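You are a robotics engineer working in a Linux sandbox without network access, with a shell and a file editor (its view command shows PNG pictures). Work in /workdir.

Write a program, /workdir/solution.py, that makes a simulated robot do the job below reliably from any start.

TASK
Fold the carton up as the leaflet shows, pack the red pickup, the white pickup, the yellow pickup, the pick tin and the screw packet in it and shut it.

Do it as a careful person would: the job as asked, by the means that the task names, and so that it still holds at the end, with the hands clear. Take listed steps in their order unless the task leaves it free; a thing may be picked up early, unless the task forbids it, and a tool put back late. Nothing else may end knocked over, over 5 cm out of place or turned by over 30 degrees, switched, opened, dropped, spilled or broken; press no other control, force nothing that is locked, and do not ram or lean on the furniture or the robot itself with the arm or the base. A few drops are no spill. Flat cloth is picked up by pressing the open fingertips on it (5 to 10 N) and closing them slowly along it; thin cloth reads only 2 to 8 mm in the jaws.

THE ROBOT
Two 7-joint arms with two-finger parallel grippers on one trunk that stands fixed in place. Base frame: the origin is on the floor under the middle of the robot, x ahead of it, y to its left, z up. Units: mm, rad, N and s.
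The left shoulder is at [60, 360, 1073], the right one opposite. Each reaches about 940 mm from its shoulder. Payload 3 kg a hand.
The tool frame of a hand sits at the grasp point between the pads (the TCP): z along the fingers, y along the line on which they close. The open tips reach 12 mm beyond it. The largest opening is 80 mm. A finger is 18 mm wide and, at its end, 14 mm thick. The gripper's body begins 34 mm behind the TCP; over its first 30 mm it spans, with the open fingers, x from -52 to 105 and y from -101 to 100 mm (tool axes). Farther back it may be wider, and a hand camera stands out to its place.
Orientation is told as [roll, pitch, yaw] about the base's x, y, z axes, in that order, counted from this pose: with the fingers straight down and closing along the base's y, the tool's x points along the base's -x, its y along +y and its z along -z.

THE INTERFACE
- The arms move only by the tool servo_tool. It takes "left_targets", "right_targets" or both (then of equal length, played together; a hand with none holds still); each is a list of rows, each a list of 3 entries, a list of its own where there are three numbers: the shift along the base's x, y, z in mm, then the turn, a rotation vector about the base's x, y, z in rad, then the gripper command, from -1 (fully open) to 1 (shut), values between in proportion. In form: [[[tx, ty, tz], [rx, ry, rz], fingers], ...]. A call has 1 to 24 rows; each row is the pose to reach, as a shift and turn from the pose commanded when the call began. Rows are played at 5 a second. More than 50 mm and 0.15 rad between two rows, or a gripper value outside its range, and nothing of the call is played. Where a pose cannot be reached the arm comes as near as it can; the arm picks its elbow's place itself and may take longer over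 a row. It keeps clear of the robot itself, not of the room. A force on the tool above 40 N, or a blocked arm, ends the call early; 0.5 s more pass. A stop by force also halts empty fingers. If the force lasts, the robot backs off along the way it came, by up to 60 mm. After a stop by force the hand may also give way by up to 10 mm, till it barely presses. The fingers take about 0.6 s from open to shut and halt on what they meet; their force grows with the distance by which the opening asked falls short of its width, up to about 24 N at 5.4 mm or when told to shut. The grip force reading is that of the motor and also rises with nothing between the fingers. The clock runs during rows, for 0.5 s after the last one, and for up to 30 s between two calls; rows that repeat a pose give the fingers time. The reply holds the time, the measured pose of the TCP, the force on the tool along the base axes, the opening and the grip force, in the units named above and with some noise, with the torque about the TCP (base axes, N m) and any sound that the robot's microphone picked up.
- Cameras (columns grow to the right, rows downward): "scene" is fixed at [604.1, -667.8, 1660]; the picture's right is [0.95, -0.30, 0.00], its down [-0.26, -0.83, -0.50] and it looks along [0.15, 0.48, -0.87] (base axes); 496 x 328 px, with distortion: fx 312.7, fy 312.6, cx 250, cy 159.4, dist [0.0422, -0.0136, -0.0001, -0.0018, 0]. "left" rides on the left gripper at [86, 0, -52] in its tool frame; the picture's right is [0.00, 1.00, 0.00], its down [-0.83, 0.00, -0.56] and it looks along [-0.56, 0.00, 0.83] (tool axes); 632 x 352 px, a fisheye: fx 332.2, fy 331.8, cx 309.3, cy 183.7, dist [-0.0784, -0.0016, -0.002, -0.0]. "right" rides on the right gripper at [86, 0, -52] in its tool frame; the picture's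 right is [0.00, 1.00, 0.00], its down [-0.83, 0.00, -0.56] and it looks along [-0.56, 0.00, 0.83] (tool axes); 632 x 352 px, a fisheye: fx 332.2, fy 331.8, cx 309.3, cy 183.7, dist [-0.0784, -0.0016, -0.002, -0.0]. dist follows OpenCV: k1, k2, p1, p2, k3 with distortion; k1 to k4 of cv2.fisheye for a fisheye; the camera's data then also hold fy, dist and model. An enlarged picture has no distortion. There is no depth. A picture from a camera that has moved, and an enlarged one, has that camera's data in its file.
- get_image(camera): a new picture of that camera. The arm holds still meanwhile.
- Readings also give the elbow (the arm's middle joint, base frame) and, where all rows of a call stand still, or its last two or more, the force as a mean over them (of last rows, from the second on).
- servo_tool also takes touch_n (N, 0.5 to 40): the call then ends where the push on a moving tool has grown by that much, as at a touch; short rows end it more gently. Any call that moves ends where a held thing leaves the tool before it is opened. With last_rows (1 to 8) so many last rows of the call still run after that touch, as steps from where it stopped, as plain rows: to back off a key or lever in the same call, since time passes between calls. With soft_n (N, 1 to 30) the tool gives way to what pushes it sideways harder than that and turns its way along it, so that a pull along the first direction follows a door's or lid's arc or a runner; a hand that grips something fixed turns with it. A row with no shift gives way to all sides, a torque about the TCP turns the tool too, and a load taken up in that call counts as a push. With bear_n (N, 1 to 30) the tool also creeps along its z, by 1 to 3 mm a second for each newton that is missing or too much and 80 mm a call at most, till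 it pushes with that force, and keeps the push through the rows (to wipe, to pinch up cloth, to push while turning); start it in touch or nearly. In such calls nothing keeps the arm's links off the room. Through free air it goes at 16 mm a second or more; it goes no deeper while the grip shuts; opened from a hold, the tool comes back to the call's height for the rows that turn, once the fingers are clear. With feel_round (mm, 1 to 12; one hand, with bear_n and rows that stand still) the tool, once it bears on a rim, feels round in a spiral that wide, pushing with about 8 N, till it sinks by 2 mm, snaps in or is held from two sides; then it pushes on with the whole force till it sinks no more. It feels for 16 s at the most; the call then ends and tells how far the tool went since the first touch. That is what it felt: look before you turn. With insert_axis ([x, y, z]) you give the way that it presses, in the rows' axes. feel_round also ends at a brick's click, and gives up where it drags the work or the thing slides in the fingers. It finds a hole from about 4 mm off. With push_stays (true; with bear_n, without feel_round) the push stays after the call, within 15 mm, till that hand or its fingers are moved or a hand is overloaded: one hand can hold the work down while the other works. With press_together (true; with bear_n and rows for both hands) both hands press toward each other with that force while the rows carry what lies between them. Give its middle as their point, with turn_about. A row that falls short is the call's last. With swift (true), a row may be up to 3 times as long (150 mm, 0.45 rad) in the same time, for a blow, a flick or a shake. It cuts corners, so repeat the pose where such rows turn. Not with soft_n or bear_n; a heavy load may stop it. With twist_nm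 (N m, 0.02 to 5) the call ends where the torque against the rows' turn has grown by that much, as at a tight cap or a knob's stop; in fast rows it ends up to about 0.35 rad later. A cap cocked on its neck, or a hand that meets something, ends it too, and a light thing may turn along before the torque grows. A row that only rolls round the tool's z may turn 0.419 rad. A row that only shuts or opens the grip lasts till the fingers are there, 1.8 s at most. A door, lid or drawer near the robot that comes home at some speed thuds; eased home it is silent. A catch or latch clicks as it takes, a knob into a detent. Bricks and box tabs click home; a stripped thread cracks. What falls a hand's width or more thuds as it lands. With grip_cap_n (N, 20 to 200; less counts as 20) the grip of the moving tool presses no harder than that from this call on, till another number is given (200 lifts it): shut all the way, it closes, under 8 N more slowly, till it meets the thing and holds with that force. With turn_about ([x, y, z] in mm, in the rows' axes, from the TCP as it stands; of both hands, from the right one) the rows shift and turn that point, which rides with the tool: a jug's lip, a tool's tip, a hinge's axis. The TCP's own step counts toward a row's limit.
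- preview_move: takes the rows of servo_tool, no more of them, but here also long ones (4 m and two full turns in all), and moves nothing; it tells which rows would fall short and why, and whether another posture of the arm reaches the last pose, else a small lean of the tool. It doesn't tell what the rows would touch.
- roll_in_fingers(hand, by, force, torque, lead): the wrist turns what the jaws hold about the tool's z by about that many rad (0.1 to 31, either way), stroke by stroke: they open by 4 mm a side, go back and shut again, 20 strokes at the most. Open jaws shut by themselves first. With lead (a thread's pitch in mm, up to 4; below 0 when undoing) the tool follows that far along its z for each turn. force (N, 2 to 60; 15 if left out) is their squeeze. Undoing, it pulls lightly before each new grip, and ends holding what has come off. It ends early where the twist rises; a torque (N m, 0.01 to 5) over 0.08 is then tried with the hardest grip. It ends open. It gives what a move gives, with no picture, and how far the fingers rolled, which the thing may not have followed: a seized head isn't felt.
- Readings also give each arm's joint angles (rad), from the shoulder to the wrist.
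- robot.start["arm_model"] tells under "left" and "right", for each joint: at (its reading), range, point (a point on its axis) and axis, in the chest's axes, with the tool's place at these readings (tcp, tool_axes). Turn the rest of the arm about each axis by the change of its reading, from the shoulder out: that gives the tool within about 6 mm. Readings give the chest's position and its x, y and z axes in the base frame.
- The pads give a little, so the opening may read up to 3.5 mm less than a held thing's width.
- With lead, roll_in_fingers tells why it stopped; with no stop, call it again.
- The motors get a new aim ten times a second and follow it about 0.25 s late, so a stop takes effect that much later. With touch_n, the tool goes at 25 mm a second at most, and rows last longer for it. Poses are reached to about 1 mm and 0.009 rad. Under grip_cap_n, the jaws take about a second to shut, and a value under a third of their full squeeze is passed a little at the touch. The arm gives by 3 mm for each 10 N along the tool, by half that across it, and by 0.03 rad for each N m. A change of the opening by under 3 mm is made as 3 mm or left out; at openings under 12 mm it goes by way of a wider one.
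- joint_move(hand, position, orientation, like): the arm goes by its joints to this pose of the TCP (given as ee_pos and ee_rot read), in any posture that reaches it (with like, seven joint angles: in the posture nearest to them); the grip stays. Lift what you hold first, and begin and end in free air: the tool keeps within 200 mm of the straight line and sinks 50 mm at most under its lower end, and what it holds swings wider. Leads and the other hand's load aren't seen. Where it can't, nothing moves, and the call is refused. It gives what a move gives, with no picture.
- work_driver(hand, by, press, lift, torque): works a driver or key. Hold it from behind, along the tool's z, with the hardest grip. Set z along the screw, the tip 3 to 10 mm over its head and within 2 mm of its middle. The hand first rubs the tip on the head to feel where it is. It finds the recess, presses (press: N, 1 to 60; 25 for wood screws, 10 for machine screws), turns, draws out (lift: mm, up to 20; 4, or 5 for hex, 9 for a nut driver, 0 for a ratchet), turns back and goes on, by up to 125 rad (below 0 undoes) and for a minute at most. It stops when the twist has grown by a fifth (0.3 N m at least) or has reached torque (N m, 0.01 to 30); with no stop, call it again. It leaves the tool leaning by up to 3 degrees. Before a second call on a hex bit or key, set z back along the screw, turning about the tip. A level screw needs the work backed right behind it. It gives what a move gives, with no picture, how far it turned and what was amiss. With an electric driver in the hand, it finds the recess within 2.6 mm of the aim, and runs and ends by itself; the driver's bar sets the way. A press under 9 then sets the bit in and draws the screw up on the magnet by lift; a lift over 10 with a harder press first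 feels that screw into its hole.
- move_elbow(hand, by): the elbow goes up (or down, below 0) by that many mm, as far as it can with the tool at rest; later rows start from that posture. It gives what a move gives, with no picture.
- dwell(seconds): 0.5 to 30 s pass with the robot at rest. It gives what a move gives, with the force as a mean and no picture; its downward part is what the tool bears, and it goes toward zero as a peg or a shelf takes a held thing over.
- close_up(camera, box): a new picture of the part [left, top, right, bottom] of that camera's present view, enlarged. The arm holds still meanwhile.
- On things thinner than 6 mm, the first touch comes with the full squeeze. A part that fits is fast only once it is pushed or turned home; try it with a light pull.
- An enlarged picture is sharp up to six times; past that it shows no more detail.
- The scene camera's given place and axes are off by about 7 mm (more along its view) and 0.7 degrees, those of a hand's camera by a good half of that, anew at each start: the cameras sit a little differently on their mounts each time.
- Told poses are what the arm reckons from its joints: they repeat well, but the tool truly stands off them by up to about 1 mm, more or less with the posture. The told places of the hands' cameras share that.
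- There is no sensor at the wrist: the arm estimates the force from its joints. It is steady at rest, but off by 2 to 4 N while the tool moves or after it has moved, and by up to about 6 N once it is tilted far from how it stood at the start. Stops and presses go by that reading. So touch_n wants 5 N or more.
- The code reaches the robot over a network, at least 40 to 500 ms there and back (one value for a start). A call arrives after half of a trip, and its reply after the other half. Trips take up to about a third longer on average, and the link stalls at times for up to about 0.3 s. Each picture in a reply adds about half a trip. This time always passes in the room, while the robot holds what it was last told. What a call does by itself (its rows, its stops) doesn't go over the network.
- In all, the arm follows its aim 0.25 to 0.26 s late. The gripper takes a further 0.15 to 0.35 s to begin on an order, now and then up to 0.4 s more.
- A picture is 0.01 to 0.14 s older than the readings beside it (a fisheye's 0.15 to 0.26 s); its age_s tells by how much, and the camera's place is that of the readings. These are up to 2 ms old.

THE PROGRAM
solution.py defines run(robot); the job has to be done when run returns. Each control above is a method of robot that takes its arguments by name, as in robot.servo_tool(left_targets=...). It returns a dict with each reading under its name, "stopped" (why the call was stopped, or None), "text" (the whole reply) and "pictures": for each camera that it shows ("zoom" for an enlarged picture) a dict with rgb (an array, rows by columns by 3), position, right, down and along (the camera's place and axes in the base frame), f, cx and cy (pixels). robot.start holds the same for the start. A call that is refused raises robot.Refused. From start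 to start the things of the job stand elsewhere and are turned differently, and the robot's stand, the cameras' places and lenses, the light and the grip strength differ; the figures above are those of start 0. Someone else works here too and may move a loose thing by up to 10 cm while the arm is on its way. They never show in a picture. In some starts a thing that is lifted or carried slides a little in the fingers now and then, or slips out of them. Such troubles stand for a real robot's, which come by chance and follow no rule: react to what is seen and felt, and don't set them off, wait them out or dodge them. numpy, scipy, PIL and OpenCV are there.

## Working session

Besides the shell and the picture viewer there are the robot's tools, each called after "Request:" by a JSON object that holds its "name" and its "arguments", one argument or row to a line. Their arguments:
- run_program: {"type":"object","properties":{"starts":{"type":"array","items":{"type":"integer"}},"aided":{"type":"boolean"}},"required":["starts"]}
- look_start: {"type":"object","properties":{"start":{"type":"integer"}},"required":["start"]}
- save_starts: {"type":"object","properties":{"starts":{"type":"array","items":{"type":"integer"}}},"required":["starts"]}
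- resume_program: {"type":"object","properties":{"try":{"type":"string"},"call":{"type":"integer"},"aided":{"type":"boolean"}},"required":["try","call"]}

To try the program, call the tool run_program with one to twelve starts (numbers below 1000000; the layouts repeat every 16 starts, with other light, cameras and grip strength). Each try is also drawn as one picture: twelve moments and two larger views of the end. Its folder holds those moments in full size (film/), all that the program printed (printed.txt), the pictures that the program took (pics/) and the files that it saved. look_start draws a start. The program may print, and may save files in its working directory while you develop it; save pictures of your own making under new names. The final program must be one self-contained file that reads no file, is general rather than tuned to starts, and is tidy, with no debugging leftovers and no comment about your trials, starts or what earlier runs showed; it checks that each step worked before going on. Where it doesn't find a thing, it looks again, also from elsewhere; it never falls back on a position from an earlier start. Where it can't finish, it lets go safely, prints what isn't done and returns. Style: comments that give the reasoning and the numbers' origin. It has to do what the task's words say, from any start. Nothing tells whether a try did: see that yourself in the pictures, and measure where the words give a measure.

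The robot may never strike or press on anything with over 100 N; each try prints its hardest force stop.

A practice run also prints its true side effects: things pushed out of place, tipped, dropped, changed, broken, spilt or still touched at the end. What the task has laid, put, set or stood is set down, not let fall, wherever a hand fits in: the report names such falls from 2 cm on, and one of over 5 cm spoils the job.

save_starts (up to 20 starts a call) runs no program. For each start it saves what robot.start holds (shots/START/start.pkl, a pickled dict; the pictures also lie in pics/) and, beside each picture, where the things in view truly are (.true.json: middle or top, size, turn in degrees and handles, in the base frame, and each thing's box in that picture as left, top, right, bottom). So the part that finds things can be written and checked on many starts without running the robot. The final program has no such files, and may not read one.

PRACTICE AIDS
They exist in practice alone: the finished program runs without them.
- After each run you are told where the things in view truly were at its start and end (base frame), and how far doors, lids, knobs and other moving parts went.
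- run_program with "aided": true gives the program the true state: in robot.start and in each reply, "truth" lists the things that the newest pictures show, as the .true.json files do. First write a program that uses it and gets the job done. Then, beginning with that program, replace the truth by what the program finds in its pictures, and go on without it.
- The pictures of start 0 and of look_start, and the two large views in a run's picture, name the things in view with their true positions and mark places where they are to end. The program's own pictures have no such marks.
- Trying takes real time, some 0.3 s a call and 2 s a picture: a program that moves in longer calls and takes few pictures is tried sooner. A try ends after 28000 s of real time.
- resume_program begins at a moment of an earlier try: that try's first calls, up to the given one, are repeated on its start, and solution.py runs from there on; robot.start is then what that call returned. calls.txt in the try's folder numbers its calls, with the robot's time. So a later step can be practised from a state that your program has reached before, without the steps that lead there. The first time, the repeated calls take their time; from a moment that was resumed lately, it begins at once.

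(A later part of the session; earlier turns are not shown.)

Request:
{"name": "resume_program", "arguments": {
  "try": "108_start73",
  "call": 133,
  "aided": true
}}

```text
start 73: the program ran to its end; ended at 303 s after 3 calls; force stops 0; side effects: px box inner is still touched; px box right back ear is still touched; picture: runs/110_start73/film.png
truly, at the start (base frame, mm): carton middle [722.0, -211.0, 741.0], turned -162.0 degrees; red pickup middle [820.0, 116.0, 758.0], turned -74.0 degrees; carton inside top [722.0, -212.0, 743.0], turned -162.0 degrees; white pickup middle [765.0, 96.0, 758.0], turned -83.0 degrees; yellow pickup middle [710.0, 77.0, 758.0], turned -76.0 degrees; pick tin middle [628.0, 107.0, 757.0], turned -68.0 degrees; screw packet middle [644.0, 28.0, 757.0], turned -84.0 degrees; carton right side middle [616.0, -246.0, 741.0], turned to 0.0 degrees (shut 90.0, open 0.0); carton right front ear middle [581.0, -139.0, 741.0], turned to -0.0 degrees (shut 90.0, open 0.0); carton right back ear middle [651.0, -351.0, 741.0], turned to 0.0 degrees (shut 90.0, open 0.0); carton front wall middle [687.0, -105.0, 741.0], turned to -0.0 degrees (shut 90.0, open 0.0); carton wall top middle [678.0, -79.0, 741.0], turned to -0.0 degrees (shut 90.0, open 0.0); carton inner wall middle [669.0, -53.0, 741.0], turned to -0.0 degrees (shut 90.0, open 0.0); grey t-shirt middle [715.0, 356.0, 781.0], its own corners (two of the hem, then the upper outer ends) [[579.0, 400.0, 742.0], [715.0, 374.0, 741.0], [629.0, 279.0, 743.0], [645.0, 434.0, 741.0]], the middle of its top edge [854.0, 347.0, 749.0], 13% lying open; carton back wall middle [757.0, -317.0, 741.0], turned to -0.0 degrees (shut 90.0, open 0.0); packing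 board middle [720.0, 85.0, 744.0], turned -78.0 degrees
truly, at the end (base frame, mm): carton middle [600.0, -236.0, 742.0], turned 179.0 degrees; red pickup middle [817.0, 111.0, 758.0], turned -71.0 degrees; carton inside top [600.0, -238.0, 744.0], turned 179.0 degrees; screw packet middle [646.0, 14.0, 757.0], turned -81.0 degrees; carton inner wall middle [602.0, -70.0, 741.0], turned to 1.0 degrees (shut 90.0, open 0.0); carton wall top middle [602.0, -97.0, 741.0], turned to 0.8 degrees (shut 90.0, open 0.0); carton right back ear middle [487.0, -344.0, 747.0], turned to -12.5 degrees (shut 90.0, open 0.0); carton front wall middle [601.0, -125.0, 742.0], turned to -2.2 degrees (shut 90.0, open 0.0); carton left front ear middle [667.0, -149.0, 775.0], turned to 79.4 degrees (shut 90.0, open 0.0); carton right lid wing middle [495.0, -455.0, 742.0], turned to 0.0 degrees (shut 90.0, open 0.0); carton right front ear middle [506.0, -145.0, 780.0], turned to 77.4 degrees (shut 90.0, open 0.0); carton right side middle [491.0, -235.0, 753.0], turned to 26.9 degrees (shut 90.0, open 0.0); carton back wall middle [598.0, -347.0, 742.0], turned to 0.5 degrees (shut 90.0, open 0.0); carton lid middle [596.0, -453.0, 742.0], turned to -0.0 degrees (shut 90.0, open 0.0); carton left side middle [693.0, -238.0, 766.0], turned to 73.6 degrees (shut 90.0, open 0.0); packing board middle [718.0, 74.0, 744.0], turned -75.0 degrees
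truly, parts that move: carton right side turns from 90 (shut) to 0 (open) degrees: 0 at the start, 0 to 73.2 on the way, 26.9 at the end; carton right front ear turns from 90 (shut) to 0 (open) degrees: -0 at the start, -0 to 77.5 on the way, 77.4 at the end; carton right back ear turns from 90 (shut) to 0 (open) degrees: 0 at the start, -12.7 to 0 on the way, -12.5 at the end; carton front wall turns from 90 (shut) to 0 (open) degrees: -0 at the start, -2.5 to -0 on the way, -2.2 at the end; carton wall top turns from 90 (shut) to 0 (open) degrees: -0 at the start, -0.3 to 0.8 on the way, 0.8 at the end; carton inner wall turns from 90 (shut) to 0 (open) degrees: -0 at the start, -0 to 1.2 on the way, 1 at the end; carton back wall turns from 90 (shut) to 0 (open) degrees: -0 at the start, -0.1 to 0.6 on the way, 0.5 at the end; carton left front ear turns from 90 (shut) to 0 (open) degrees: 79.4 at the start, 79.4 to 79.4 on the way, 79.4 at the end
clock: 302.0
left_ee_pos: [601.9, -79.2, 757.3]
left_ee_rot: None
{'FR': -2.3, 'TO': 0.8, 'IN': 1.0, 'BA': np.int64(0), 'LI': -0.0, 'FL': 0.0, 'Sn': 26.9, 'FEn': 77.4, 'BEn': -12.6, 'Wn': 0.0, 'Sf': 73.6, 'FEf': 79.4, 'BEf': 0.0, 'Wf': 0.0, 'X': 600.0, 'Y': -236.0, 'Z': 740, 'YA': -1.0}
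left [ -0.8 156.8  17.3] [-90.2  -0.1  12.9] 80.0 [-1.9  1.7 26.7]
right [-131.6 -121.2   30.2] [88.8  0.6  0.1] 0.0 [-3.5 -1.5  3.6]
--------------------------------------------------------------------------------------------------------------------------------------------------------------------------------------------------------
```

```bash
cd /workdir && cp final_108.py solution.py && diff -rq src src_108; ls; wc -l src/*.py; cat fin
```

```text
__pycache__
coll.py
cseq.py
dev.py
dr
dry.py
dry2.py
dry_hooks.py
dv.py
ed.py
ev_shut.py
ex.sh
fin
final_095.py
final_099.py
final_107.py
final_108.py
it.py
itt.py
kin.py
lib0.py
m.py
m2.py
m3.py
m4.py
m5.py
m6.py
m7.py
mk
mk.sh
model.py
mont.py
ob.py
p1.py
p2.py
p3.py
p4.py
p5.py
pics
pk.py
pr.sh
runs
shots
solution.py
src
src_081
src_084
src_090
src_095
src_099
src_107
src_108
start0
t1.py
t2.py
t3.py
t4.py
t5.py
t6.py
t7.py
tip.py
v
vis.py
    58 src/a_base.py
   122 src/b_model.py
   252 src/c_vision.py
   190 src/d_hands.py
   261 src/e_setup.py
   309 src/f_tray.py
   200 src/g_lid.py
   313 src/h_pack.py
   131 src/i_shut.py
    39 src/j_job.py
    32 src/x_try.py
   101 src/z_dev.py
  2008 total
#!/bin/bash
cd /workdir; cat src/[a-j]_*.py | grep -v '^ *self\.report(\|# DEV$' > solution.py
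python - <<'F'
import ast,re
s=open('solution.py').read(); ast.parse(s)
for i,l in enumerate(s.split('\n'),1):
    if len(l)>120: print('long',i,len(l))
for n in set(re.findall(r'^(?:def|class) (\w+)|^    def (\w+)|^([A-Z_]+) =',s,re.M)):
    n=''.join(n)
    if len(re.findall(r'\b'+n+r'\b',s))<2 and n!='run': print('unused',n)
print(s.count('\n'),'lines')
F
```

```bash
cd /workdir && cat src/f_tray.py
```

```text
CHAIN = 'front', 'top', 'inner'
SPRUNG = {'front': 50, 'top': 54, 'inner': 58}      # as these spring back when the tabs have missed
LATCHED = {'front': 89.5, 'top': 88, 'inner': 92,
           **{(name, s): 90 for name in ('side', 'front ear') for s in (NEAR, FAR)}}


class TrayFolder(Bench):
    """Steps 2 to 6 of the leaflet.

    A crease that is held for some seconds springs back to about 0.66 of its angle less 12 degrees,
    so each panel is bent well past where it is to stand.
    """

    LOOKS = {RIGHT: ((0, -100, 150), (90, 0, -15)), LEFT: ((0, 150, 150), (-90, 0, 5))}

    # Ways to hold the blank down: hand, point, tool angles, opening. Two fingers far apart keep it from turning.
    ON_INNER_WALL = LEFT, (0, 163, CARD), (-90, 0, 13), OPEN
    ON_LID = RIGHT, (0, -158, CARD), (90, 0, -12), OPEN
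    ON_BASE = RIGHT, (25, -50, CARD), (90, -10, -9), 0      # leaning, its body fits inside one side and over the other

    def lies_astray(self):
        """Too far in for a finger to get under the front's corner, too far out to be held, or out of its range?"""
        x, y, yaw = self.on_table()
        y_least, y_most = self.folding_range()
        return not (53 < x - 170 * sin(yaw) < 70 and abs(yaw) < 6 and y_least - 12 < y < y_most + 10)

    def put_back(self):
        """Take the half-folded blank by its far side and slide it back to its place."""
        pinch, goal = (HALF + 2, 0, 36), self.laid_at(OVERHANG_AT, np.mean(self.folding_range()))
        self.park(LEFT)
        self.hands.travel(RIGHT, self.carton.place(*pinch) + UP * 35, self.axes(90), 34, self.height(110))
        self.hands.go(RIGHT, to(self.carton.place(*pinch), mm=12), to(opening=0, wait=0.8),
                      to(goal.place(*pinch), goal.axes @ pointing(90), mm=10, deg=3), to(opening=24, wait=0.6),
                      to(goal.place(*pinch) + UP * 60))
        self.carton = goal
        self.park(RIGHT)

    def look_held(self, hold, scans):
        """Have the blank held down in this way, and look at it with the hand that is free to work."""
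        holder, point, angles, opening = hold
        hand = LEFT if holder == RIGHT else RIGHT

        def look():
            sides = [('side', s) for s in (NEAR, FAR) if self.carton['side', s] > 10]
            self.observe(hand, *self.LOOKS[hand], scans, [side for side in sides if side not in scans])

        if self.pressing.get(holder) != point:
            for busy in list(self.pressing):
                self.lift_off(busy, 100)
            for _ in range(3):      # while nothing holds it, it may be moved
                self.hands.travel(hand, self.carton.place(*self.LOOKS[hand][0]), self.axes(*self.LOOKS[hand][1]),
                                  OPEN, self.height(110))
                self.hands.travel(holder, self.carton.place(*point) + UP * 130, self.axes(*angles), opening,
                                  self.height(110))
                look()
                if self.carton['side', FAR] < 60 or not self.lies_astray():
                    break
                self.put_back()
            # With its elbow out, the right wrist leaves room for the left hand beside it.
            self.hands.set_elbow(RIGHT, 0.7 if hold == self.ON_BASE else 0.1)
            self.press(holder, point, self.axes(*angles), opening, 25)
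        look()

    def stands(self, hold, crease, least):
        self.look_held(hold, {crease: (-14, 104)})
        return self.carton[crease] >= least

    # -- step 2: the sides

    def at_side(self, s, y, axes, angle, overlap, push):
        """The TCP that has the fingers against a side's edge at this angle, reaching `overlap` past that edge."""
        out = s * self.carton.axes[:, 0]
        lean = math.degrees(math.asin(axes[:, 2] @ out))
        tip = (self.carton.place(s * HALF, y, CARD / 2) + 49 * swing(out, UP, angle)
               + CARD / 2 * swing(out, UP, angle - 90) - overlap * swing(out, UP, max(angle, 90 + lean))
               + push * swing(out, UP, max(180, angle + 90)))
        return tip - leading(axes, -out - UP / 2), axes

    def start_far_side(self, attempt):
        """No finger gets under card that lies flat, but pushed against its edge, friction takes it up."""
        axes, push = self.axes(180, 0, -15), (9, 7, 10, 9)[attempt]
        start, _ = self.at_side(FAR, 62, axes, 0, 0, -6)
        self.hands.travel(RIGHT, start + UP * 25, axes, 0, self.height(80))
        rise = [to(*self.at_side(FAR, 62, axes, a, max(0, a - 25) * 0.12, push * min(1, 1.3 - a / 90)), mm=2.5)
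                for a in np.linspace(0, 62, 10)[1:]]
        clear = rise[-1][0] + self.carton.axes[:, 0] * 30 + UP * 5
        self.hands.go(RIGHT, to(start + UP * 6, mm=15), to(start - UP * 0.9, mm=1.5),
                      to(*self.at_side(FAR, 62, axes, 0, 0.7, push), mm=2, wait=0.4), *rise,
                      to(clear, mm=6), to(clear + UP * 50))

    def fold_side(self, s):
        """Bend a side as far as its ears allow (140 degrees), which leaves it standing at about 80."""
        def pose(angle, push):
            if s == FAR:
                return self.at_side(s, 45, self.axes(90, 0, -18), angle, 9, push)
            # The near side hangs over the table's edge, and a finger that leans out wedges under it.
            flat = np.interp(angle, (10, 45), (1, 0))
            return self.at_side(s, 0, self.axes(-90, -16 * flat, 10), angle, 9 + 4 * flat, push + 3 * flat)

        hand, now = RIGHT if s == FAR else LEFT, self.carton['side', s]
        self.hands.travel(hand, *pose(now, -13), 0, self.height(100))
        back = [to(*pose(a, 0), mm=10) for a in np.linspace(156, 76, 6)]
        self.hands.go(hand, *[to(*pose(a, 2), mm=4, deg=3) for a in np.linspace(now, 156, 16)], to(wait=3), *back,
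                      to(back[-1][0] + UP * 50 + self.carton.axes[:, 0] * s * 5))
        self.carton['side', s] = 80

    def fold_sides(self):
        def started():
            self.press(LEFT, (-35, 70, CARD), self.axes(-90, -8, 18), 0, 24)
            self.observe(RIGHT, (110, 0, 130), (180, 0, -15), {('side', FAR): (0, 60)})
            return self.carton['side', FAR] > 10

        self.achieve('lifting the far side', started, self.start_far_side, tries=4)
        for s, hold in ((FAR, self.ON_INNER_WALL), (NEAR, self.ON_LID)):
            self.achieve('folding a side up', lambda: self.stands(hold, ('side', s), 78), lambda _: self.fold_side(s))

    # -- step 3: the ears

    def fold_ear(self, hand, axes, ear):
        """Sweep an ear round its upright crease with the side of the shut fingers."""
        s, end = ear[1], 1 if ear[0] == 'front ear' else -1
        crease = self.carton.place(s * 91, FRONT_EAR if end > 0 else BACK_EAR, 0)
        straight, inward = end * self.carton.axes[:, 1], -s * self.carton.axes[:, 0]
        corners = np.array([axes @ vec(x, y, z) for x in (-HALF_FINGER, HALF_FINGER)
                            for y in (-FINGER, FINGER) for z in (-5, TIP)])

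        def tcp(angle, gap=0):
            way = swing(straight, inward, angle + 90)
            share = np.exp(corners @ way / 1.5)         # the corner that touches, changing over smoothly
            touching = share @ corners / share.sum()
            touching += way * ((corners @ way).max() - touching @ way)
            # At first it pushes low, so that the side doesn't tip in; later it slides up and toward the crease.
            # Both keep the ear's corner from jamming on the card under it.
            point = (crease + swing(straight, inward, angle) * np.interp(angle, (40, 90, 140), (45, 33, 38))
                     - way * (gap + CARD / 2) - touching)
            tip = self.height(np.interp(angle, (40, 100, 108, 135), (17, 29, 29, 13)))
            return vec(*point[:2], tip - leading(axes, -UP)[2])

        now = self.carton[ear] - 6
        self.hands.travel(hand, tcp(now, 12), axes, 0, self.height(100))
        most = 140 if end > 0 else 134      # a back ear is pinched square later; more here would bend the side out
        self.hands.go(hand, *[to(tcp(a), mm=7) for a in np.linspace(now, most, 19)], to(wait=3),
                      *[to(tcp(a), mm=10) for a in np.linspace(most, 56, 7)], to(tcp(56) + UP * 55))
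        self.carton[ear] = 76

    def fold_ears(self):
        def sweep(hand, ear, attempt):
            if hand == RIGHT:
                self.fold_ear(hand, self.axes(90), ear)
            elif ear[1] == NEAR:
                self.fold_ear(hand, self.axes(-90, 0, 10), ear)
            else:       # to reach, it leans along the ear as far as its camera allows, and only then over the ear
                x, y = lean_to_reach(self.carton.place(128 + 10 * attempt, 128, 0))
                lean_y = min(10 + y, 20)
                self.fold_ear(hand, self.axes(-90, min(0, x + 0.6 * (lean_y - y)), lean_y), ear)

        for hand, hold, name, sides in ((LEFT, self.ON_LID, 'front ear', (FAR, NEAR)),
                                        (RIGHT, self.ON_INNER_WALL, 'back ear', (NEAR, FAR))):
            for ear in [(name, s) for s in sides]:
                self.achieve('folding an ear in', lambda: self.stands(hold, ear, 62), lambda n: sweep(hand, ear, n))

    def stand_sides(self):
        """A crease stays anywhere in a band of some 12 degrees; the ears' sweeps leave the sides at its low end."""
        self.look_held(self.ON_INNER_WALL, {('side', s): (56, 100) for s in (NEAR, FAR)})
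        for s, y, axes in ((NEAR, -30, self.axes(90, 4, -6)), (FAR, 0, self.axes(90, 0, -18))):
            clear = self.at_side(s, y, axes, self.carton['side', s], 12, -10)
            self.hands.travel(RIGHT, *clear, 0, self.height(100))
            self.hands.go(RIGHT, to(*self.at_side(s, y, axes, 90, 12, 2), mm=3, wait=1), to(*clear, mm=5))
            self.carton['side', s] = 82

    # -- steps 4 to 6: the front wall, its top and the inner wall

    def start_front(self):
        """Hook the leaning fingers under the corner that hangs over the table's edge and raise the three panels."""
        axes = self.axes(-90, -40, 0)
        x, _, yaw = self.on_table()
        tip_x = min(-69, (170 * sin(yaw) - x) / cos(yaw) - 6)       # 6 mm short of the table
        if tip_x < -78:
            raise Trouble('the front wall no longer hangs over the edge')
        rise = (tip_x + 82) / math.tan(math.radians(40))            # from the tip up to where the card's edge rests

        def tcp(angle, radius, x=tip_x, below=0):
            return (self.carton.place(x, HALF + radius * cos(angle), radius * sin(angle) - rise - below)
                    - axes @ vec(-HALF_FINGER, FINGER, TIP))

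        self.hands.travel(LEFT, tcp(0, 84, -112, 9), axes, 0, self.height(100))
        self.hands.go(LEFT, to(tcp(0, 84, below=9), mm=8), to(tcp(0, 84), mm=3),
                      *[to(tcp(a, 84 - a / 12), mm=5) for a in np.linspace(0, 68, 9)[1:]], to(wait=2),
                      *[to(tcp(a, 84), mm=10) for a in (55, 40, 25, 14)], to(tcp(14, 84, -112), mm=10),
                      to(tcp(14, 84, -112) + UP * 70))
        self.carton.update(front=26, top=8, inner=3)

    def inner_finger(self, y, z, axes, opening=40, x=-35, corner=(0, FINGER / 2)):
        """The left hand with the tip of the finger that goes inside the tray at this point."""
        return self.carton.place(x, y, z) - axes @ vec(corner[0], -opening / 2 - corner[1], TIP), axes, opening

    def lay_top_over(self):
        """One finger raises the wall and lays its top over; then the hand turns, so that the other is outside."""
        def under_end(*angles):
            a, b, c = np.cumsum(angles)
            return (vec(0, HALF + 9, 0.5) + WALL * swing(EY, UP, a) + 6 * swing(EY, UP, b) + 49 * swing(EY, UP, c)
                    + CARD / 2 * swing(EY, UP, c - 90) - 10 * swing(EY, UP, max(c, 90)))[1:]

        finger, axes = self.inner_finger, self.axes(-90, -11, 10)
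        now = [self.carton[name] for name in CHAIN]
        stages = [now] + [k for k in ((35, 22, 8), (49, 30, 10), (60, 30, 10), (70, 30, 8), (80, 28, 8), (87, 28, 8))
                          if sum(k) > sum(now) + 5]
        y, z = under_end(*now)
        self.hands.travel(LEFT, *finger(y + 10, z, axes), self.height(130))
        self.hands.go(LEFT, *[to(*finger(*under_end(*k), axes), mm=5) for k in stages])
        self.report('curl')
        # Pressed close to its creases, the wall's top bears on the ears and so draws the sides upright.
        self.hands.go(LEFT, *[to(*finger(y, z, axes), mm=4) for y, z in ((67, 77), (66, 66), (66, 57), (66, 49))])
        self.report(49)
        self.carton.update(SPRUNG, inner=5)
        pivot = dict(x=-42, corner=(HALF_FINGER, FINGER))
        self.hands.go(LEFT, to(*finger(60, 50, axes, **pivot), mm=4), to(*finger(43, 52, axes, **pivot), mm=4))
        self.lift_off(RIGHT, 20)
        self.hands.go(RIGHT, to(self.carton.place(20, -120, 150)))
        self.hands.go(LEFT, *[to(*finger(43, 52, self.axes(-90 * t, -8 - 3 * t, 10 * t * t), **pivot), mm=8, deg=6)
                              for t in np.linspace(1, 0, 10)])
        self.report('pivot')

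    def catch_curl(self):
        """A roll that has sprung open is taken between the fingers again, from along the wall, and stood up."""
        def pose(angle, height):
            outside = vec(0, HALF, CARD / 2) + height * swing(EY, UP, angle) + 8 * swing(EY, UP, angle - 90)
            axes = self.axes(0, -5, min(90 - angle, 25))
            return self.carton.place(*(outside - EX * 33)) - axes @ vec(0, 22, TIP), axes, 44

        now = self.carton['front']
        self.hands.travel(LEFT, *pose(now - 4, 90), self.height(130))
        self.hands.go(LEFT, to(*pose(now - 4, 42), mm=6))
        self.report('caught')
        self.hands.go(LEFT, *[to(*pose(a, 42), mm=3, deg=3) for a in np.linspace(now, 96, 7)])
        self.lift_off(RIGHT, 100)

    def tuck_inner(self):
        """Plough the inner wall down, pinch it to the front wall and press its tabs into their slots."""
        axes, clicks = self.axes(0, -5, 0), self.hands.clicks

        def plough(y, z, opening=40, wait=0):
            self.hands.go(LEFT, to(*self.inner_finger(y, z, axes, opening, x=-33), mm=3, wait=wait))
            self.report(z)

        # Raising the wall has pushed the ears in, and the inner wall can jam on their edges: the hand then lags by
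        # over 8 mm instead of 3. The press leaves the sides upright, so that a short lift lets the ears spring back.
        for lift in (0, 56, 58, 60):
            if lift:
                plough(49, lift, wait=1)
            plough(49, 43)
            plough(49, 35, wait=2)
            if self.hands.lag(LEFT)[2] < 6:
                break
        for y, z, opening in ((51, 28, 33), (55, 22, 28), (55, 14, 28)):
            plough(y, z, opening)
        self.carton.update(LATCHED)
        tcp, _, _ = self.inner_finger(72, 11, axes, 9, x=-33)
        for _ in range(3):
            self.hands.go(LEFT, to(tcp, axes, 0, mm=3, wait=0.8))
            self.report('shut')
            for rock in (-7, 5, -7):        # rocking walks the tabs over the base; three layers of card are 9 mm
                if self.hands.width(LEFT) > 11:
                    self.hands.go(LEFT, to(axes=turn(self.carton.axes[:, 0] * rock) @ axes, deg=1.7),
                                  to(axes=axes, deg=1.7))
                    self.report(f'rock {rock}')
            # The palm has to press the wall's top while the pinch keeps the tabs over their slots. The pads would
            # bear the whole push by friction, so the hand is swayed, which lets them slip down.
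            for depth, lean in ((9, -5), (12, -13), (15, 3), (17, -5)):
                self.hands.go(LEFT, to(tcp - UP * depth, self.axes(0, lean, 0), mm=2, deg=2))
                self.report(f'press {depth}')
            # Once the tabs are in the slots' mouths the pinch is eased, and the whole push sends them home.
            self.hands.go(LEFT, to(tcp - UP * 10, opening=13, mm=4, wait=0.4), to(tcp - UP * 21, mm=2, wait=1))
            self.report('press more')
            if self.hands.clicks > clicks:
                break
        self.hands.go(LEFT, to(tcp, mm=4), to(opening=40, wait=0.4), to(tcp + UP * 70, mm=25))

    def fold_front(self):
        def rolled():
            return self.carton['top'] > 40

        def latched():
            if not rolled():
                self.look_held(self.ON_BASE, dict.fromkeys(CHAIN, (0, 100)))
                return False
            self.observe(LEFT, *self.LOOKS[LEFT], {'front': (30, 94)})
            return self.carton['front'] > 70

        def go_on(_):
            if rolled():
                self.carton.update(SPRUNG, front=self.carton['front'])
                self.look_held(self.ON_LID, {'front': (30, 70)})
                self.catch_curl()
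            elif self.carton['front'] > 12:
                self.lay_top_over()
            else:
                return self.start_front()
            self.tuck_inner()

        self.achieve('rolling the front wall over', latched, go_on, tries=6)
        self.carton.update(LATCHED)
        # The tabs click at half their depth. A fingertip, lower on the inside, sends the inner wall all the way down.
        self.press(LEFT, (0, 74, WALL + CARD), self.axes(-90, 0, -6), 0, 28)
        self.hands.go(LEFT, to(wait=2))
        self.report('seat')
        self.lift_off(LEFT)
```

```bash
cd /workdir && cat src/a_base.py src/b_model.py src/d_hands.py
```

```text
"""Folds the roll-end mailer as the leaflet shows, packs five things in it and shuts it.

Units are mm, degrees and N. The carton frame has its origin under the middle of the base, +y toward
the front wall (the one that rolls over), -y toward the lid and z up. The carton is worked with its
front toward the left arm, so "near" is its side at -x and "far" its side at +x.
"""
import contextlib
import math
import re

import cv2
import numpy as np
from scipy.spatial.transform import Rotation

LEFT, RIGHT = 'left', 'right'
EX, EY, UP = np.eye(3)


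class Trouble(Exception):
    """A step did not work out; the message says how."""


# ---------------------------------------------------------------- geometry

def vec(*parts):
    return np.array(parts, float)


def unit(v):
    return v / np.linalg.norm(v, axis=-1, keepdims=True)


def sin(angle):
    return math.sin(math.radians(angle))


def cos(angle):
    return math.cos(math.radians(angle))


def turn(rotation_vector):
    """The rotation matrix of a rotation vector whose length is in degrees."""
    return cv2.Rodrigues(np.radians(rotation_vector))[0]


def between(a, b):
    """The rotation vector (rad, base axes) that takes the axes a to the axes b."""
    return Rotation.from_matrix(b @ a.T).as_rotvec()


def swing(start, toward, angle):
    """The direction `start`, turned by `angle` toward the direction at right angles to it."""
    return start * cos(angle) + toward * sin(angle)


def wrap(angle, period=360):
    return (angle + period / 2) % period - period / 2


# ---------------------------------------------------------------- the carton

CARD = 3.0          # thickness; this and the outlines were measured on enlarged pictures of the blank
HALF = 86.5         # middle of the base to each of its creases
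WALL = 49.5         # a wall, crease to crease
LID = 161.5
FRONT_EAR, BACK_EAR = 84.0, -82.0       # y of the ears' creases
NEAR, FAR = -1, 1


def blank_panels():
    """name -> (parent, a point of its crease, the way out from the crease, outline), as the blank lies flat."""
    def mirrored(*points):
        return list(points) + [(-x, y) for x, y in points[::-1]]

    panels = {
        'base': (None, None, None, mirrored((86.5, -86.5), (86.5, 86.5))),
        'front': ('base', (0, 86.5), (0, 1), mirrored((86.5, 86.5), (86.5, 136))),
        'top': ('front', (0, 136), (0, 1), mirrored((83, 136), (83, 142))),
        'inner': ('top', (0, 142), (0, 1),
                  mirrored((83.5, 142), (81, 189.7), (66, 189.7), (66, 192.8), (30, 192.8), (30, 189.7))),
        'back': ('base', (0, -86.5), (0, -1), mirrored((86.5, -136), (86.5, -86.5))),
        'lid': ('back', (0, -136), (0, -1), mirrored((82, -297.5), (82, -136))),
        'flap': ('lid', (0, -297.5), (0, -1), mirrored((66.2, -339), (76.2, -297.5)))}
    for s in (NEAR, FAR):
        def sided(*points):
            return [(s * x, y) for x, y in points][::s]

        panels['side', s] = ('base', (s * 86.5, 0), (s, 0),
                             sided((86.5, -82), (135.5, -82), (135.5, 84), (86.5, 84)))
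        panels['front ear', s] = (('side', s), (0, 84), (0, 1),
                                  sided((89, 84), (133.5, 84), (133.5, 123), (123.5, 143.3), (89, 143.3)))
        panels['back ear', s] = (('side', s), (0, -82), (0, -1),
                                 sided((89, -139.8), (123.5, -139.8), (133.5, -119.5), (133.5, -82), (89, -82)))
        panels['wing', s] = ('lid', (s * 82, 0), (s, 0),
                             sided((82, -291.5), (122.8, -276), (122.8, -183.5), (103, -152.3), (93, -143),
                                   (82, -140.5)))
    return panels


PANELS = blank_panels()
CREASES = [name for name in PANELS if name != 'base']


def panels_beyond(creases):
    """The numbers of the panels that move with these creases."""
    moved = set(creases)
    for name, (parent, *_) in PANELS.items():
        if parent in moved:
            moved.add(name)
    return [i for i, name in enumerate(PANELS) if name in moved]


def panel_map():
    """Which panel each half millimetre of the flat blank belongs to (-1: none), from (-150, -350) on."""
    labels = np.full((1120, 600), -1, np.int32)
    for i, (*_, outline) in enumerate(PANELS.values()):
        cv2.fillPoly(labels, [np.int32((vec(*outline) + (150, 350)) * 2)], i)
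    return labels


def outline_samples(step=6):
    """Points along all panels' edges: the panel's number, the point, the way out, and what is joined on there."""
    rows = []
    for i, (*_, outline) in enumerate(PANELS.values()):
        for a, b in zip(vec(*outline), np.roll(outline, -1, 0)):
            length = np.linalg.norm(b - a)
            count = int((length - 2) / step)
            dx, dy = (b - a) / length
            rows += [(i, *(a + (b - a) * (k + 1) / (count + 1)), CARD / 2, dy, -dx, 0) for k in range(count)]
    rows = np.array(rows)
    beyond = np.int32((rows[:, 1:3] + 1.2 * rows[:, 4:6] + (150, 350)) * 2)
    return rows[:, 0].astype(int), rows[:, 1:4], rows[:, 4:], PANEL_MAP[beyond[:, 1], beyond[:, 0]]


PANEL_MAP = panel_map()
EDGE_PANEL, EDGE_POINT, EDGE_OUT, EDGE_NEIGHBOUR = outline_samples()


class Carton(dict):
    """Where the carton is ('x', 'y', 'z', 'yaw') and how far each crease is folded."""

    @classmethod
    def flat(cls, x, y, z, yaw):
        return cls(dict.fromkeys(CREASES, 0.0), x=x, y=y, z=z, yaw=yaw)

    def changed(self, changes):
        return Carton({**self, **changes})

    @property
    def axes(self):
        return turn(UP * self['yaw'])

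    def place(self, x, y, z):
        """A point of the carton frame, in the base frame."""
        return vec(self['x'], self['y'], self['z']) + self.axes @ vec(x, y, z)

    def frames(self):
        """For each panel, the rotation and the shift that take its flat points to the base frame."""
        done = {}
        for name, (parent, crease, out, _) in PANELS.items():
            if parent is None:
                done[name] = self.axes, self.place(0, 0, 0)
            else:
                axes, shift = done[parent]
                pivot = vec(*crease, CARD / 2)
                fold = turn(vec(out[1], -out[0], 0) * self[name])
                done[name] = axes @ fold, shift + axes @ (pivot - fold @ pivot)
        return np.array([f[0] for f in done.values()]), np.array([f[1] for f in done.values()])

    def first_hit(self, eye, targets):
        """Which share of the way from the eye to each target is free of card (inf: all of it and beyond)."""
        nearest = np.full(len(targets), np.inf)
        for i, (axes, shift) in enumerate(zip(*self.frames())):
            start, way = (eye - shift) @ axes, (targets - eye) @ axes
            share = (CARD / 2 - start[2]) / np.where(way[:, 2] == 0, 1e-9, way[:, 2])
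            cell = np.clip((start[:2] + share[:, None] * way[:, :2] + (150, 350)) * 2, 0, (599, 1119)).astype(int)
            hit = (PANEL_MAP[cell[:, 1], cell[:, 0]] == i) & (share > 0)
            nearest[hit] = np.minimum(nearest, share)[hit]
        return nearest


# ---------------------------------------------------------------- the hands

TIP = 12.6              # the fingers end this far beyond the TCP
FINGER = 13.6           # a finger's end is this thick ...
HALF_FINGER = 9.0       # ... and twice this wide
OPEN = 80.0
GIVE = 0.6              # mm that the aim has to lie under a surface for each newton of push
SHOULDER = {LEFT: vec(60, 360, 0), RIGHT: vec(60, -360, 0)}
UPRIGHT_REACH = 792     # at table height with the fingers straight down, by the arm's model, with 8 mm to spare
DOWN_AXES = np.diag([-1.0, 1.0, -1.0])
MID_YAW = {LEFT: -85, RIGHT: 50}        # the middle of what each wrist can turn through over the table


class Blocked(Trouble):
    """A move was ended by too much force, or could not be reached."""


def pointing(yaw, lean_x=0, lean_y=0):
    """Tool axes: fingers down, turned by yaw, with the wrist leaning toward +x and +y.

    At yaw 0 the jaws close along y and the camera is on the -x side; at 90 they close along x, camera at -y.
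    """
    return turn(vec(-lean_y, lean_x, 0)) @ turn(UP * yaw) @ DOWN_AXES


def yaw_and_lean(hand, axes):
    """The inverse of pointing(), with the yaw counted within this wrist's range."""
    wrist = -axes[:, 2]
    lean = unit(wrist * (1, 1, 0) + 1e-12) * math.degrees(math.acos(min(wrist[2], 1)))
    upright = turn(vec(lean[1], -lean[0], 0)) @ axes @ DOWN_AXES
    yaw = math.degrees(math.atan2(upright[1, 0], upright[0, 0]))
    return vec(MID_YAW[hand] + wrap(yaw - MID_YAW[hand]), lean[0], lean[1])


def leading(axes, direction, opening=0):
    """The fingertips' corner (or the middle of their edge) that leads in this direction, from the TCP."""
    corners = np.array([axes @ vec(x, y * (opening / 2 + FINGER), TIP)
                        for x in (-HALF_FINGER, HALF_FINGER) for y in (-1, 1)])
    ahead = corners @ direction
    return corners[ahead > ahead.max() - 0.3].mean(0)


def reach_of(place):
    """How far a place is from the left shoulder, as seen from above."""
    return np.linalg.norm((place - SHOULDER[LEFT])[:2])


def within_reach(place, reach):
    """The place, drawn toward the left shoulder if it is farther from that than `reach`."""
    return place + unit((SHOULDER[LEFT] - place) * (1, 1, 0)) * max(reach_of(place) - reach, 0)


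def lean_to_reach(place):
    """The lean toward the left shoulder that gets the fingers down to this place, by the arm's model."""
    lean = np.interp(reach_of(place), (UPRIGHT_REACH, 836, 869, 884), (0, 15, 30, 42))
    return unit((SHOULDER[LEFT] - place)[:2]) * lean


def to(tcp=None, axes=None, opening=None, mm=45, deg=8, wait=0):
    """One leg of a move: its end (None: as before), how far a row may go (5 rows a second), a pause after it."""
    return tcp, axes, opening, mm, deg, wait


class Hands:
    """Moves the hands to absolute poses, and keeps the poses last commanded, from which rows are counted."""

    def __init__(self, robot):
        self.robot = robot
        self.reading = robot.start
        self.clicks = 0
        self.lost_at = None     # where a held thing last left the fingers
        self.unsure = set()     # a stop makes the pose of that moment the commanded one, and that pose isn't told
        self.tcp, self.axes, self.opening = {}, {}, {}
        for hand in (LEFT, RIGHT):
            self.tcp[hand], self.axes[hand] = self.measured(hand)
            self.opening[hand] = self.width(hand)

    def measured(self, hand):
        return (vec(*self.reading[hand + '_ee_pos']),
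                Rotation.from_euler('xyz', self.reading[hand + '_ee_rot']).as_matrix() @ DOWN_AXES)

    def width(self, hand):
        return self.reading[hand + '_grip_width']

    def force(self, hand):
        return vec(*self.reading[hand + '_contact_force'])

    def lag(self, hand):
        """How far the hand is held off its aim; a finer sign of contact than the force estimate."""
        return self.measured(hand)[0] - self.tcp[hand]

    def go(self, hand, *legs, **options):
        return self.together({hand: legs}, **options)

    def rows(self, paths):
        """Cut the legs of the hands' paths, which run side by side, into rows."""
        rows = [{hand: (self.tcp[hand], self.axes[hand], self.opening[hand]) for hand in paths}]
        for legs in zip(*paths.values()):
            count, pause, spans = 1, 0, {}
            for hand, (tcp, axes, opening, mm, deg, wait) in zip(paths, legs):
                tcp0, axes0, opening0 = rows[-1][hand]
                shift = np.zeros(3) if tcp is None else tcp - tcp0
                twist = np.zeros(3) if axes is None else np.degrees(between(axes0, axes))
                spans[hand] = tcp0, shift, axes0, twist, opening0 if opening is None else opening
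                count = max(count, math.ceil(max(np.linalg.norm(shift) / mm, np.linalg.norm(twist) / deg) - 1e-6))
                pause = max(pause, round(wait * 5))
            rows += [{hand: (tcp + shift * share, turn(twist * share) @ axes, opening)
                      for hand, (tcp, shift, axes, twist, opening) in spans.items()}
                     for share in [(k + 1) / count for k in range(count)] + [1] * pause]
        return rows[1:]

    def together(self, paths, **options):
        """Play the paths. Returns True if they were ended by a touch that was asked for."""
        rows = self.rows(paths)
        while rows:
            # A row's turn is a rotation vector from the call's start, so a call must stay well under half a turn.
            part = [row for row in rows[:24]
                    if all(np.linalg.norm(between(self.axes[h], row[h][1])) < 2.6 for h in paths)]
            targets = {h + '_targets': [[list(row[h][0] - self.tcp[h]), list(between(self.axes[h], row[h][1])),
                                         float(np.clip(1 - row[h][2] / 40, -1, 1))] for row in part] for h in paths}
            try:
                self.reading = self.robot.servo_tool(**targets, **options)
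            except self.robot.Refused as refusal:
                raise Blocked(f'a move was refused: {refusal}')
            self.clicks += str(self.reading.get('heard', '')).count('click')
            stop = self.reading['stopped'] or ''
            at = re.search(r'in row (\d+)', stop)
            done = min(int(at.group(1)), len(part)) if at else len(part)
            for hand in paths:
                self.tcp[hand], self.axes[hand], self.opening[hand] = part[done - 1][hand]
            rows = rows[done:]
            if stop:
                self.unsure = {LEFT, RIGHT}
            if 'as was asked' in stop:      # touches are made straight down, and the aim stays on that line
                for hand in paths:
                    self.tcp[hand] = vec(*self.tcp[hand][:2], self.measured(hand)[0][2])
                return True
            if stop or 'out of reach' in self.reading['text']:
                for hand in (LEFT, RIGHT):
                    if hand in paths or hand in stop:
                        self.tcp[hand], self.axes[hand] = self.measured(hand)
                if 'left the tool' not in stop:
                    raise Blocked(re.split(r' \(the readings|;', stop)[0] or 'a pose was out of reach')
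                self.lost_at = self.tcp[LEFT]
                # Card that springs away under a finger is told in the same words as a slip, so go on from here;
                # whoever holds something checks the opening afterward.
                rows = self.rows({h: [to(*(rows or part[-1:])[0][h], mm=3, deg=3)] for h in paths}) + rows[1:]
        return False

    def travel(self, hand, tcp, axes, opening, over):
        """Go to a pose through free air: up to the height `over`, across, and down."""
        start, end = yaw_and_lean(hand, self.axes[hand]), yaw_and_lean(hand, axes)
        first, last = (vec(p[0], p[1], max(p[2], over)) for p in (self.tcp[hand], tcp))
        parts = 1 + int(abs(end[0] - start[0]) // 90)       # so that the wrist turns the way that it can
        across = [to(first + (last - first) * k / parts, pointing(*(start + (end - start) * k / parts)), opening)
                  for k in range(1, parts + 1)]
        if hand in self.unsure:     # in free air the hand stands within about 1 mm of where it was told to
            self.go(hand, to(first + UP * 10, mm=25, wait=0.2))
            self.unsure.discard(hand)
            measured = self.measured(hand)
            if np.linalg.norm(self.lag(hand)) > 1.8 or np.linalg.norm(between(self.axes[hand], measured[1])) > 0.018:
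                self.tcp[hand], self.axes[hand] = measured
        self.go(hand, to(first, mm=25), *across, to(tcp, axes, mm=25))

    def set_elbow(self, hand, swivel):
        """Swing the elbow till the third joint reads about this (rad), with the tool at rest in free air.

        Left to itself the elbow drifts over many moves, till a joint is at its stop or the arm is in the way.
        """
        if abs(self.reading[hand + '_joint angles'][2] - swivel) < 0.15:
            return
        side, (x, y, _) = 1 if hand == RIGHT else -1, self.tcp[hand] - SHOULDER[hand]
        heading, yaw = math.atan2(y, x), math.radians(yaw_and_lean(hand, self.axes[hand])[0])
        # A posture with the elbow straight up, and how the arm's model has the joints change as it swings.
        like = (vec(side * heading, 0.7, 0, 1.8, 0, 0.7, side * (heading - yaw))
                + swivel * vec(-1.1, 0.3, 1, 0.2, -1.3, 0.2, 0.8))
        try:
            self.reading = self.robot.joint_move(
                hand=hand, position=list(self.tcp[hand]), like=list(like),
                orientation=list(Rotation.from_matrix(self.axes[hand] @ DOWN_AXES).as_euler('xyz')))
        except self.robot.Refused:
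            return      # the posture that it has will have to do
        self.tcp[hand], self.axes[hand] = self.measured(hand)

    def relieve(self, hand):
        """The legs that take the push out of a hand gently, so that nothing springs when it leaves."""
        tcp = self.measured(hand)[0]
        return to(tcp, mm=5), to(tcp + UP * 4, mm=5)
```

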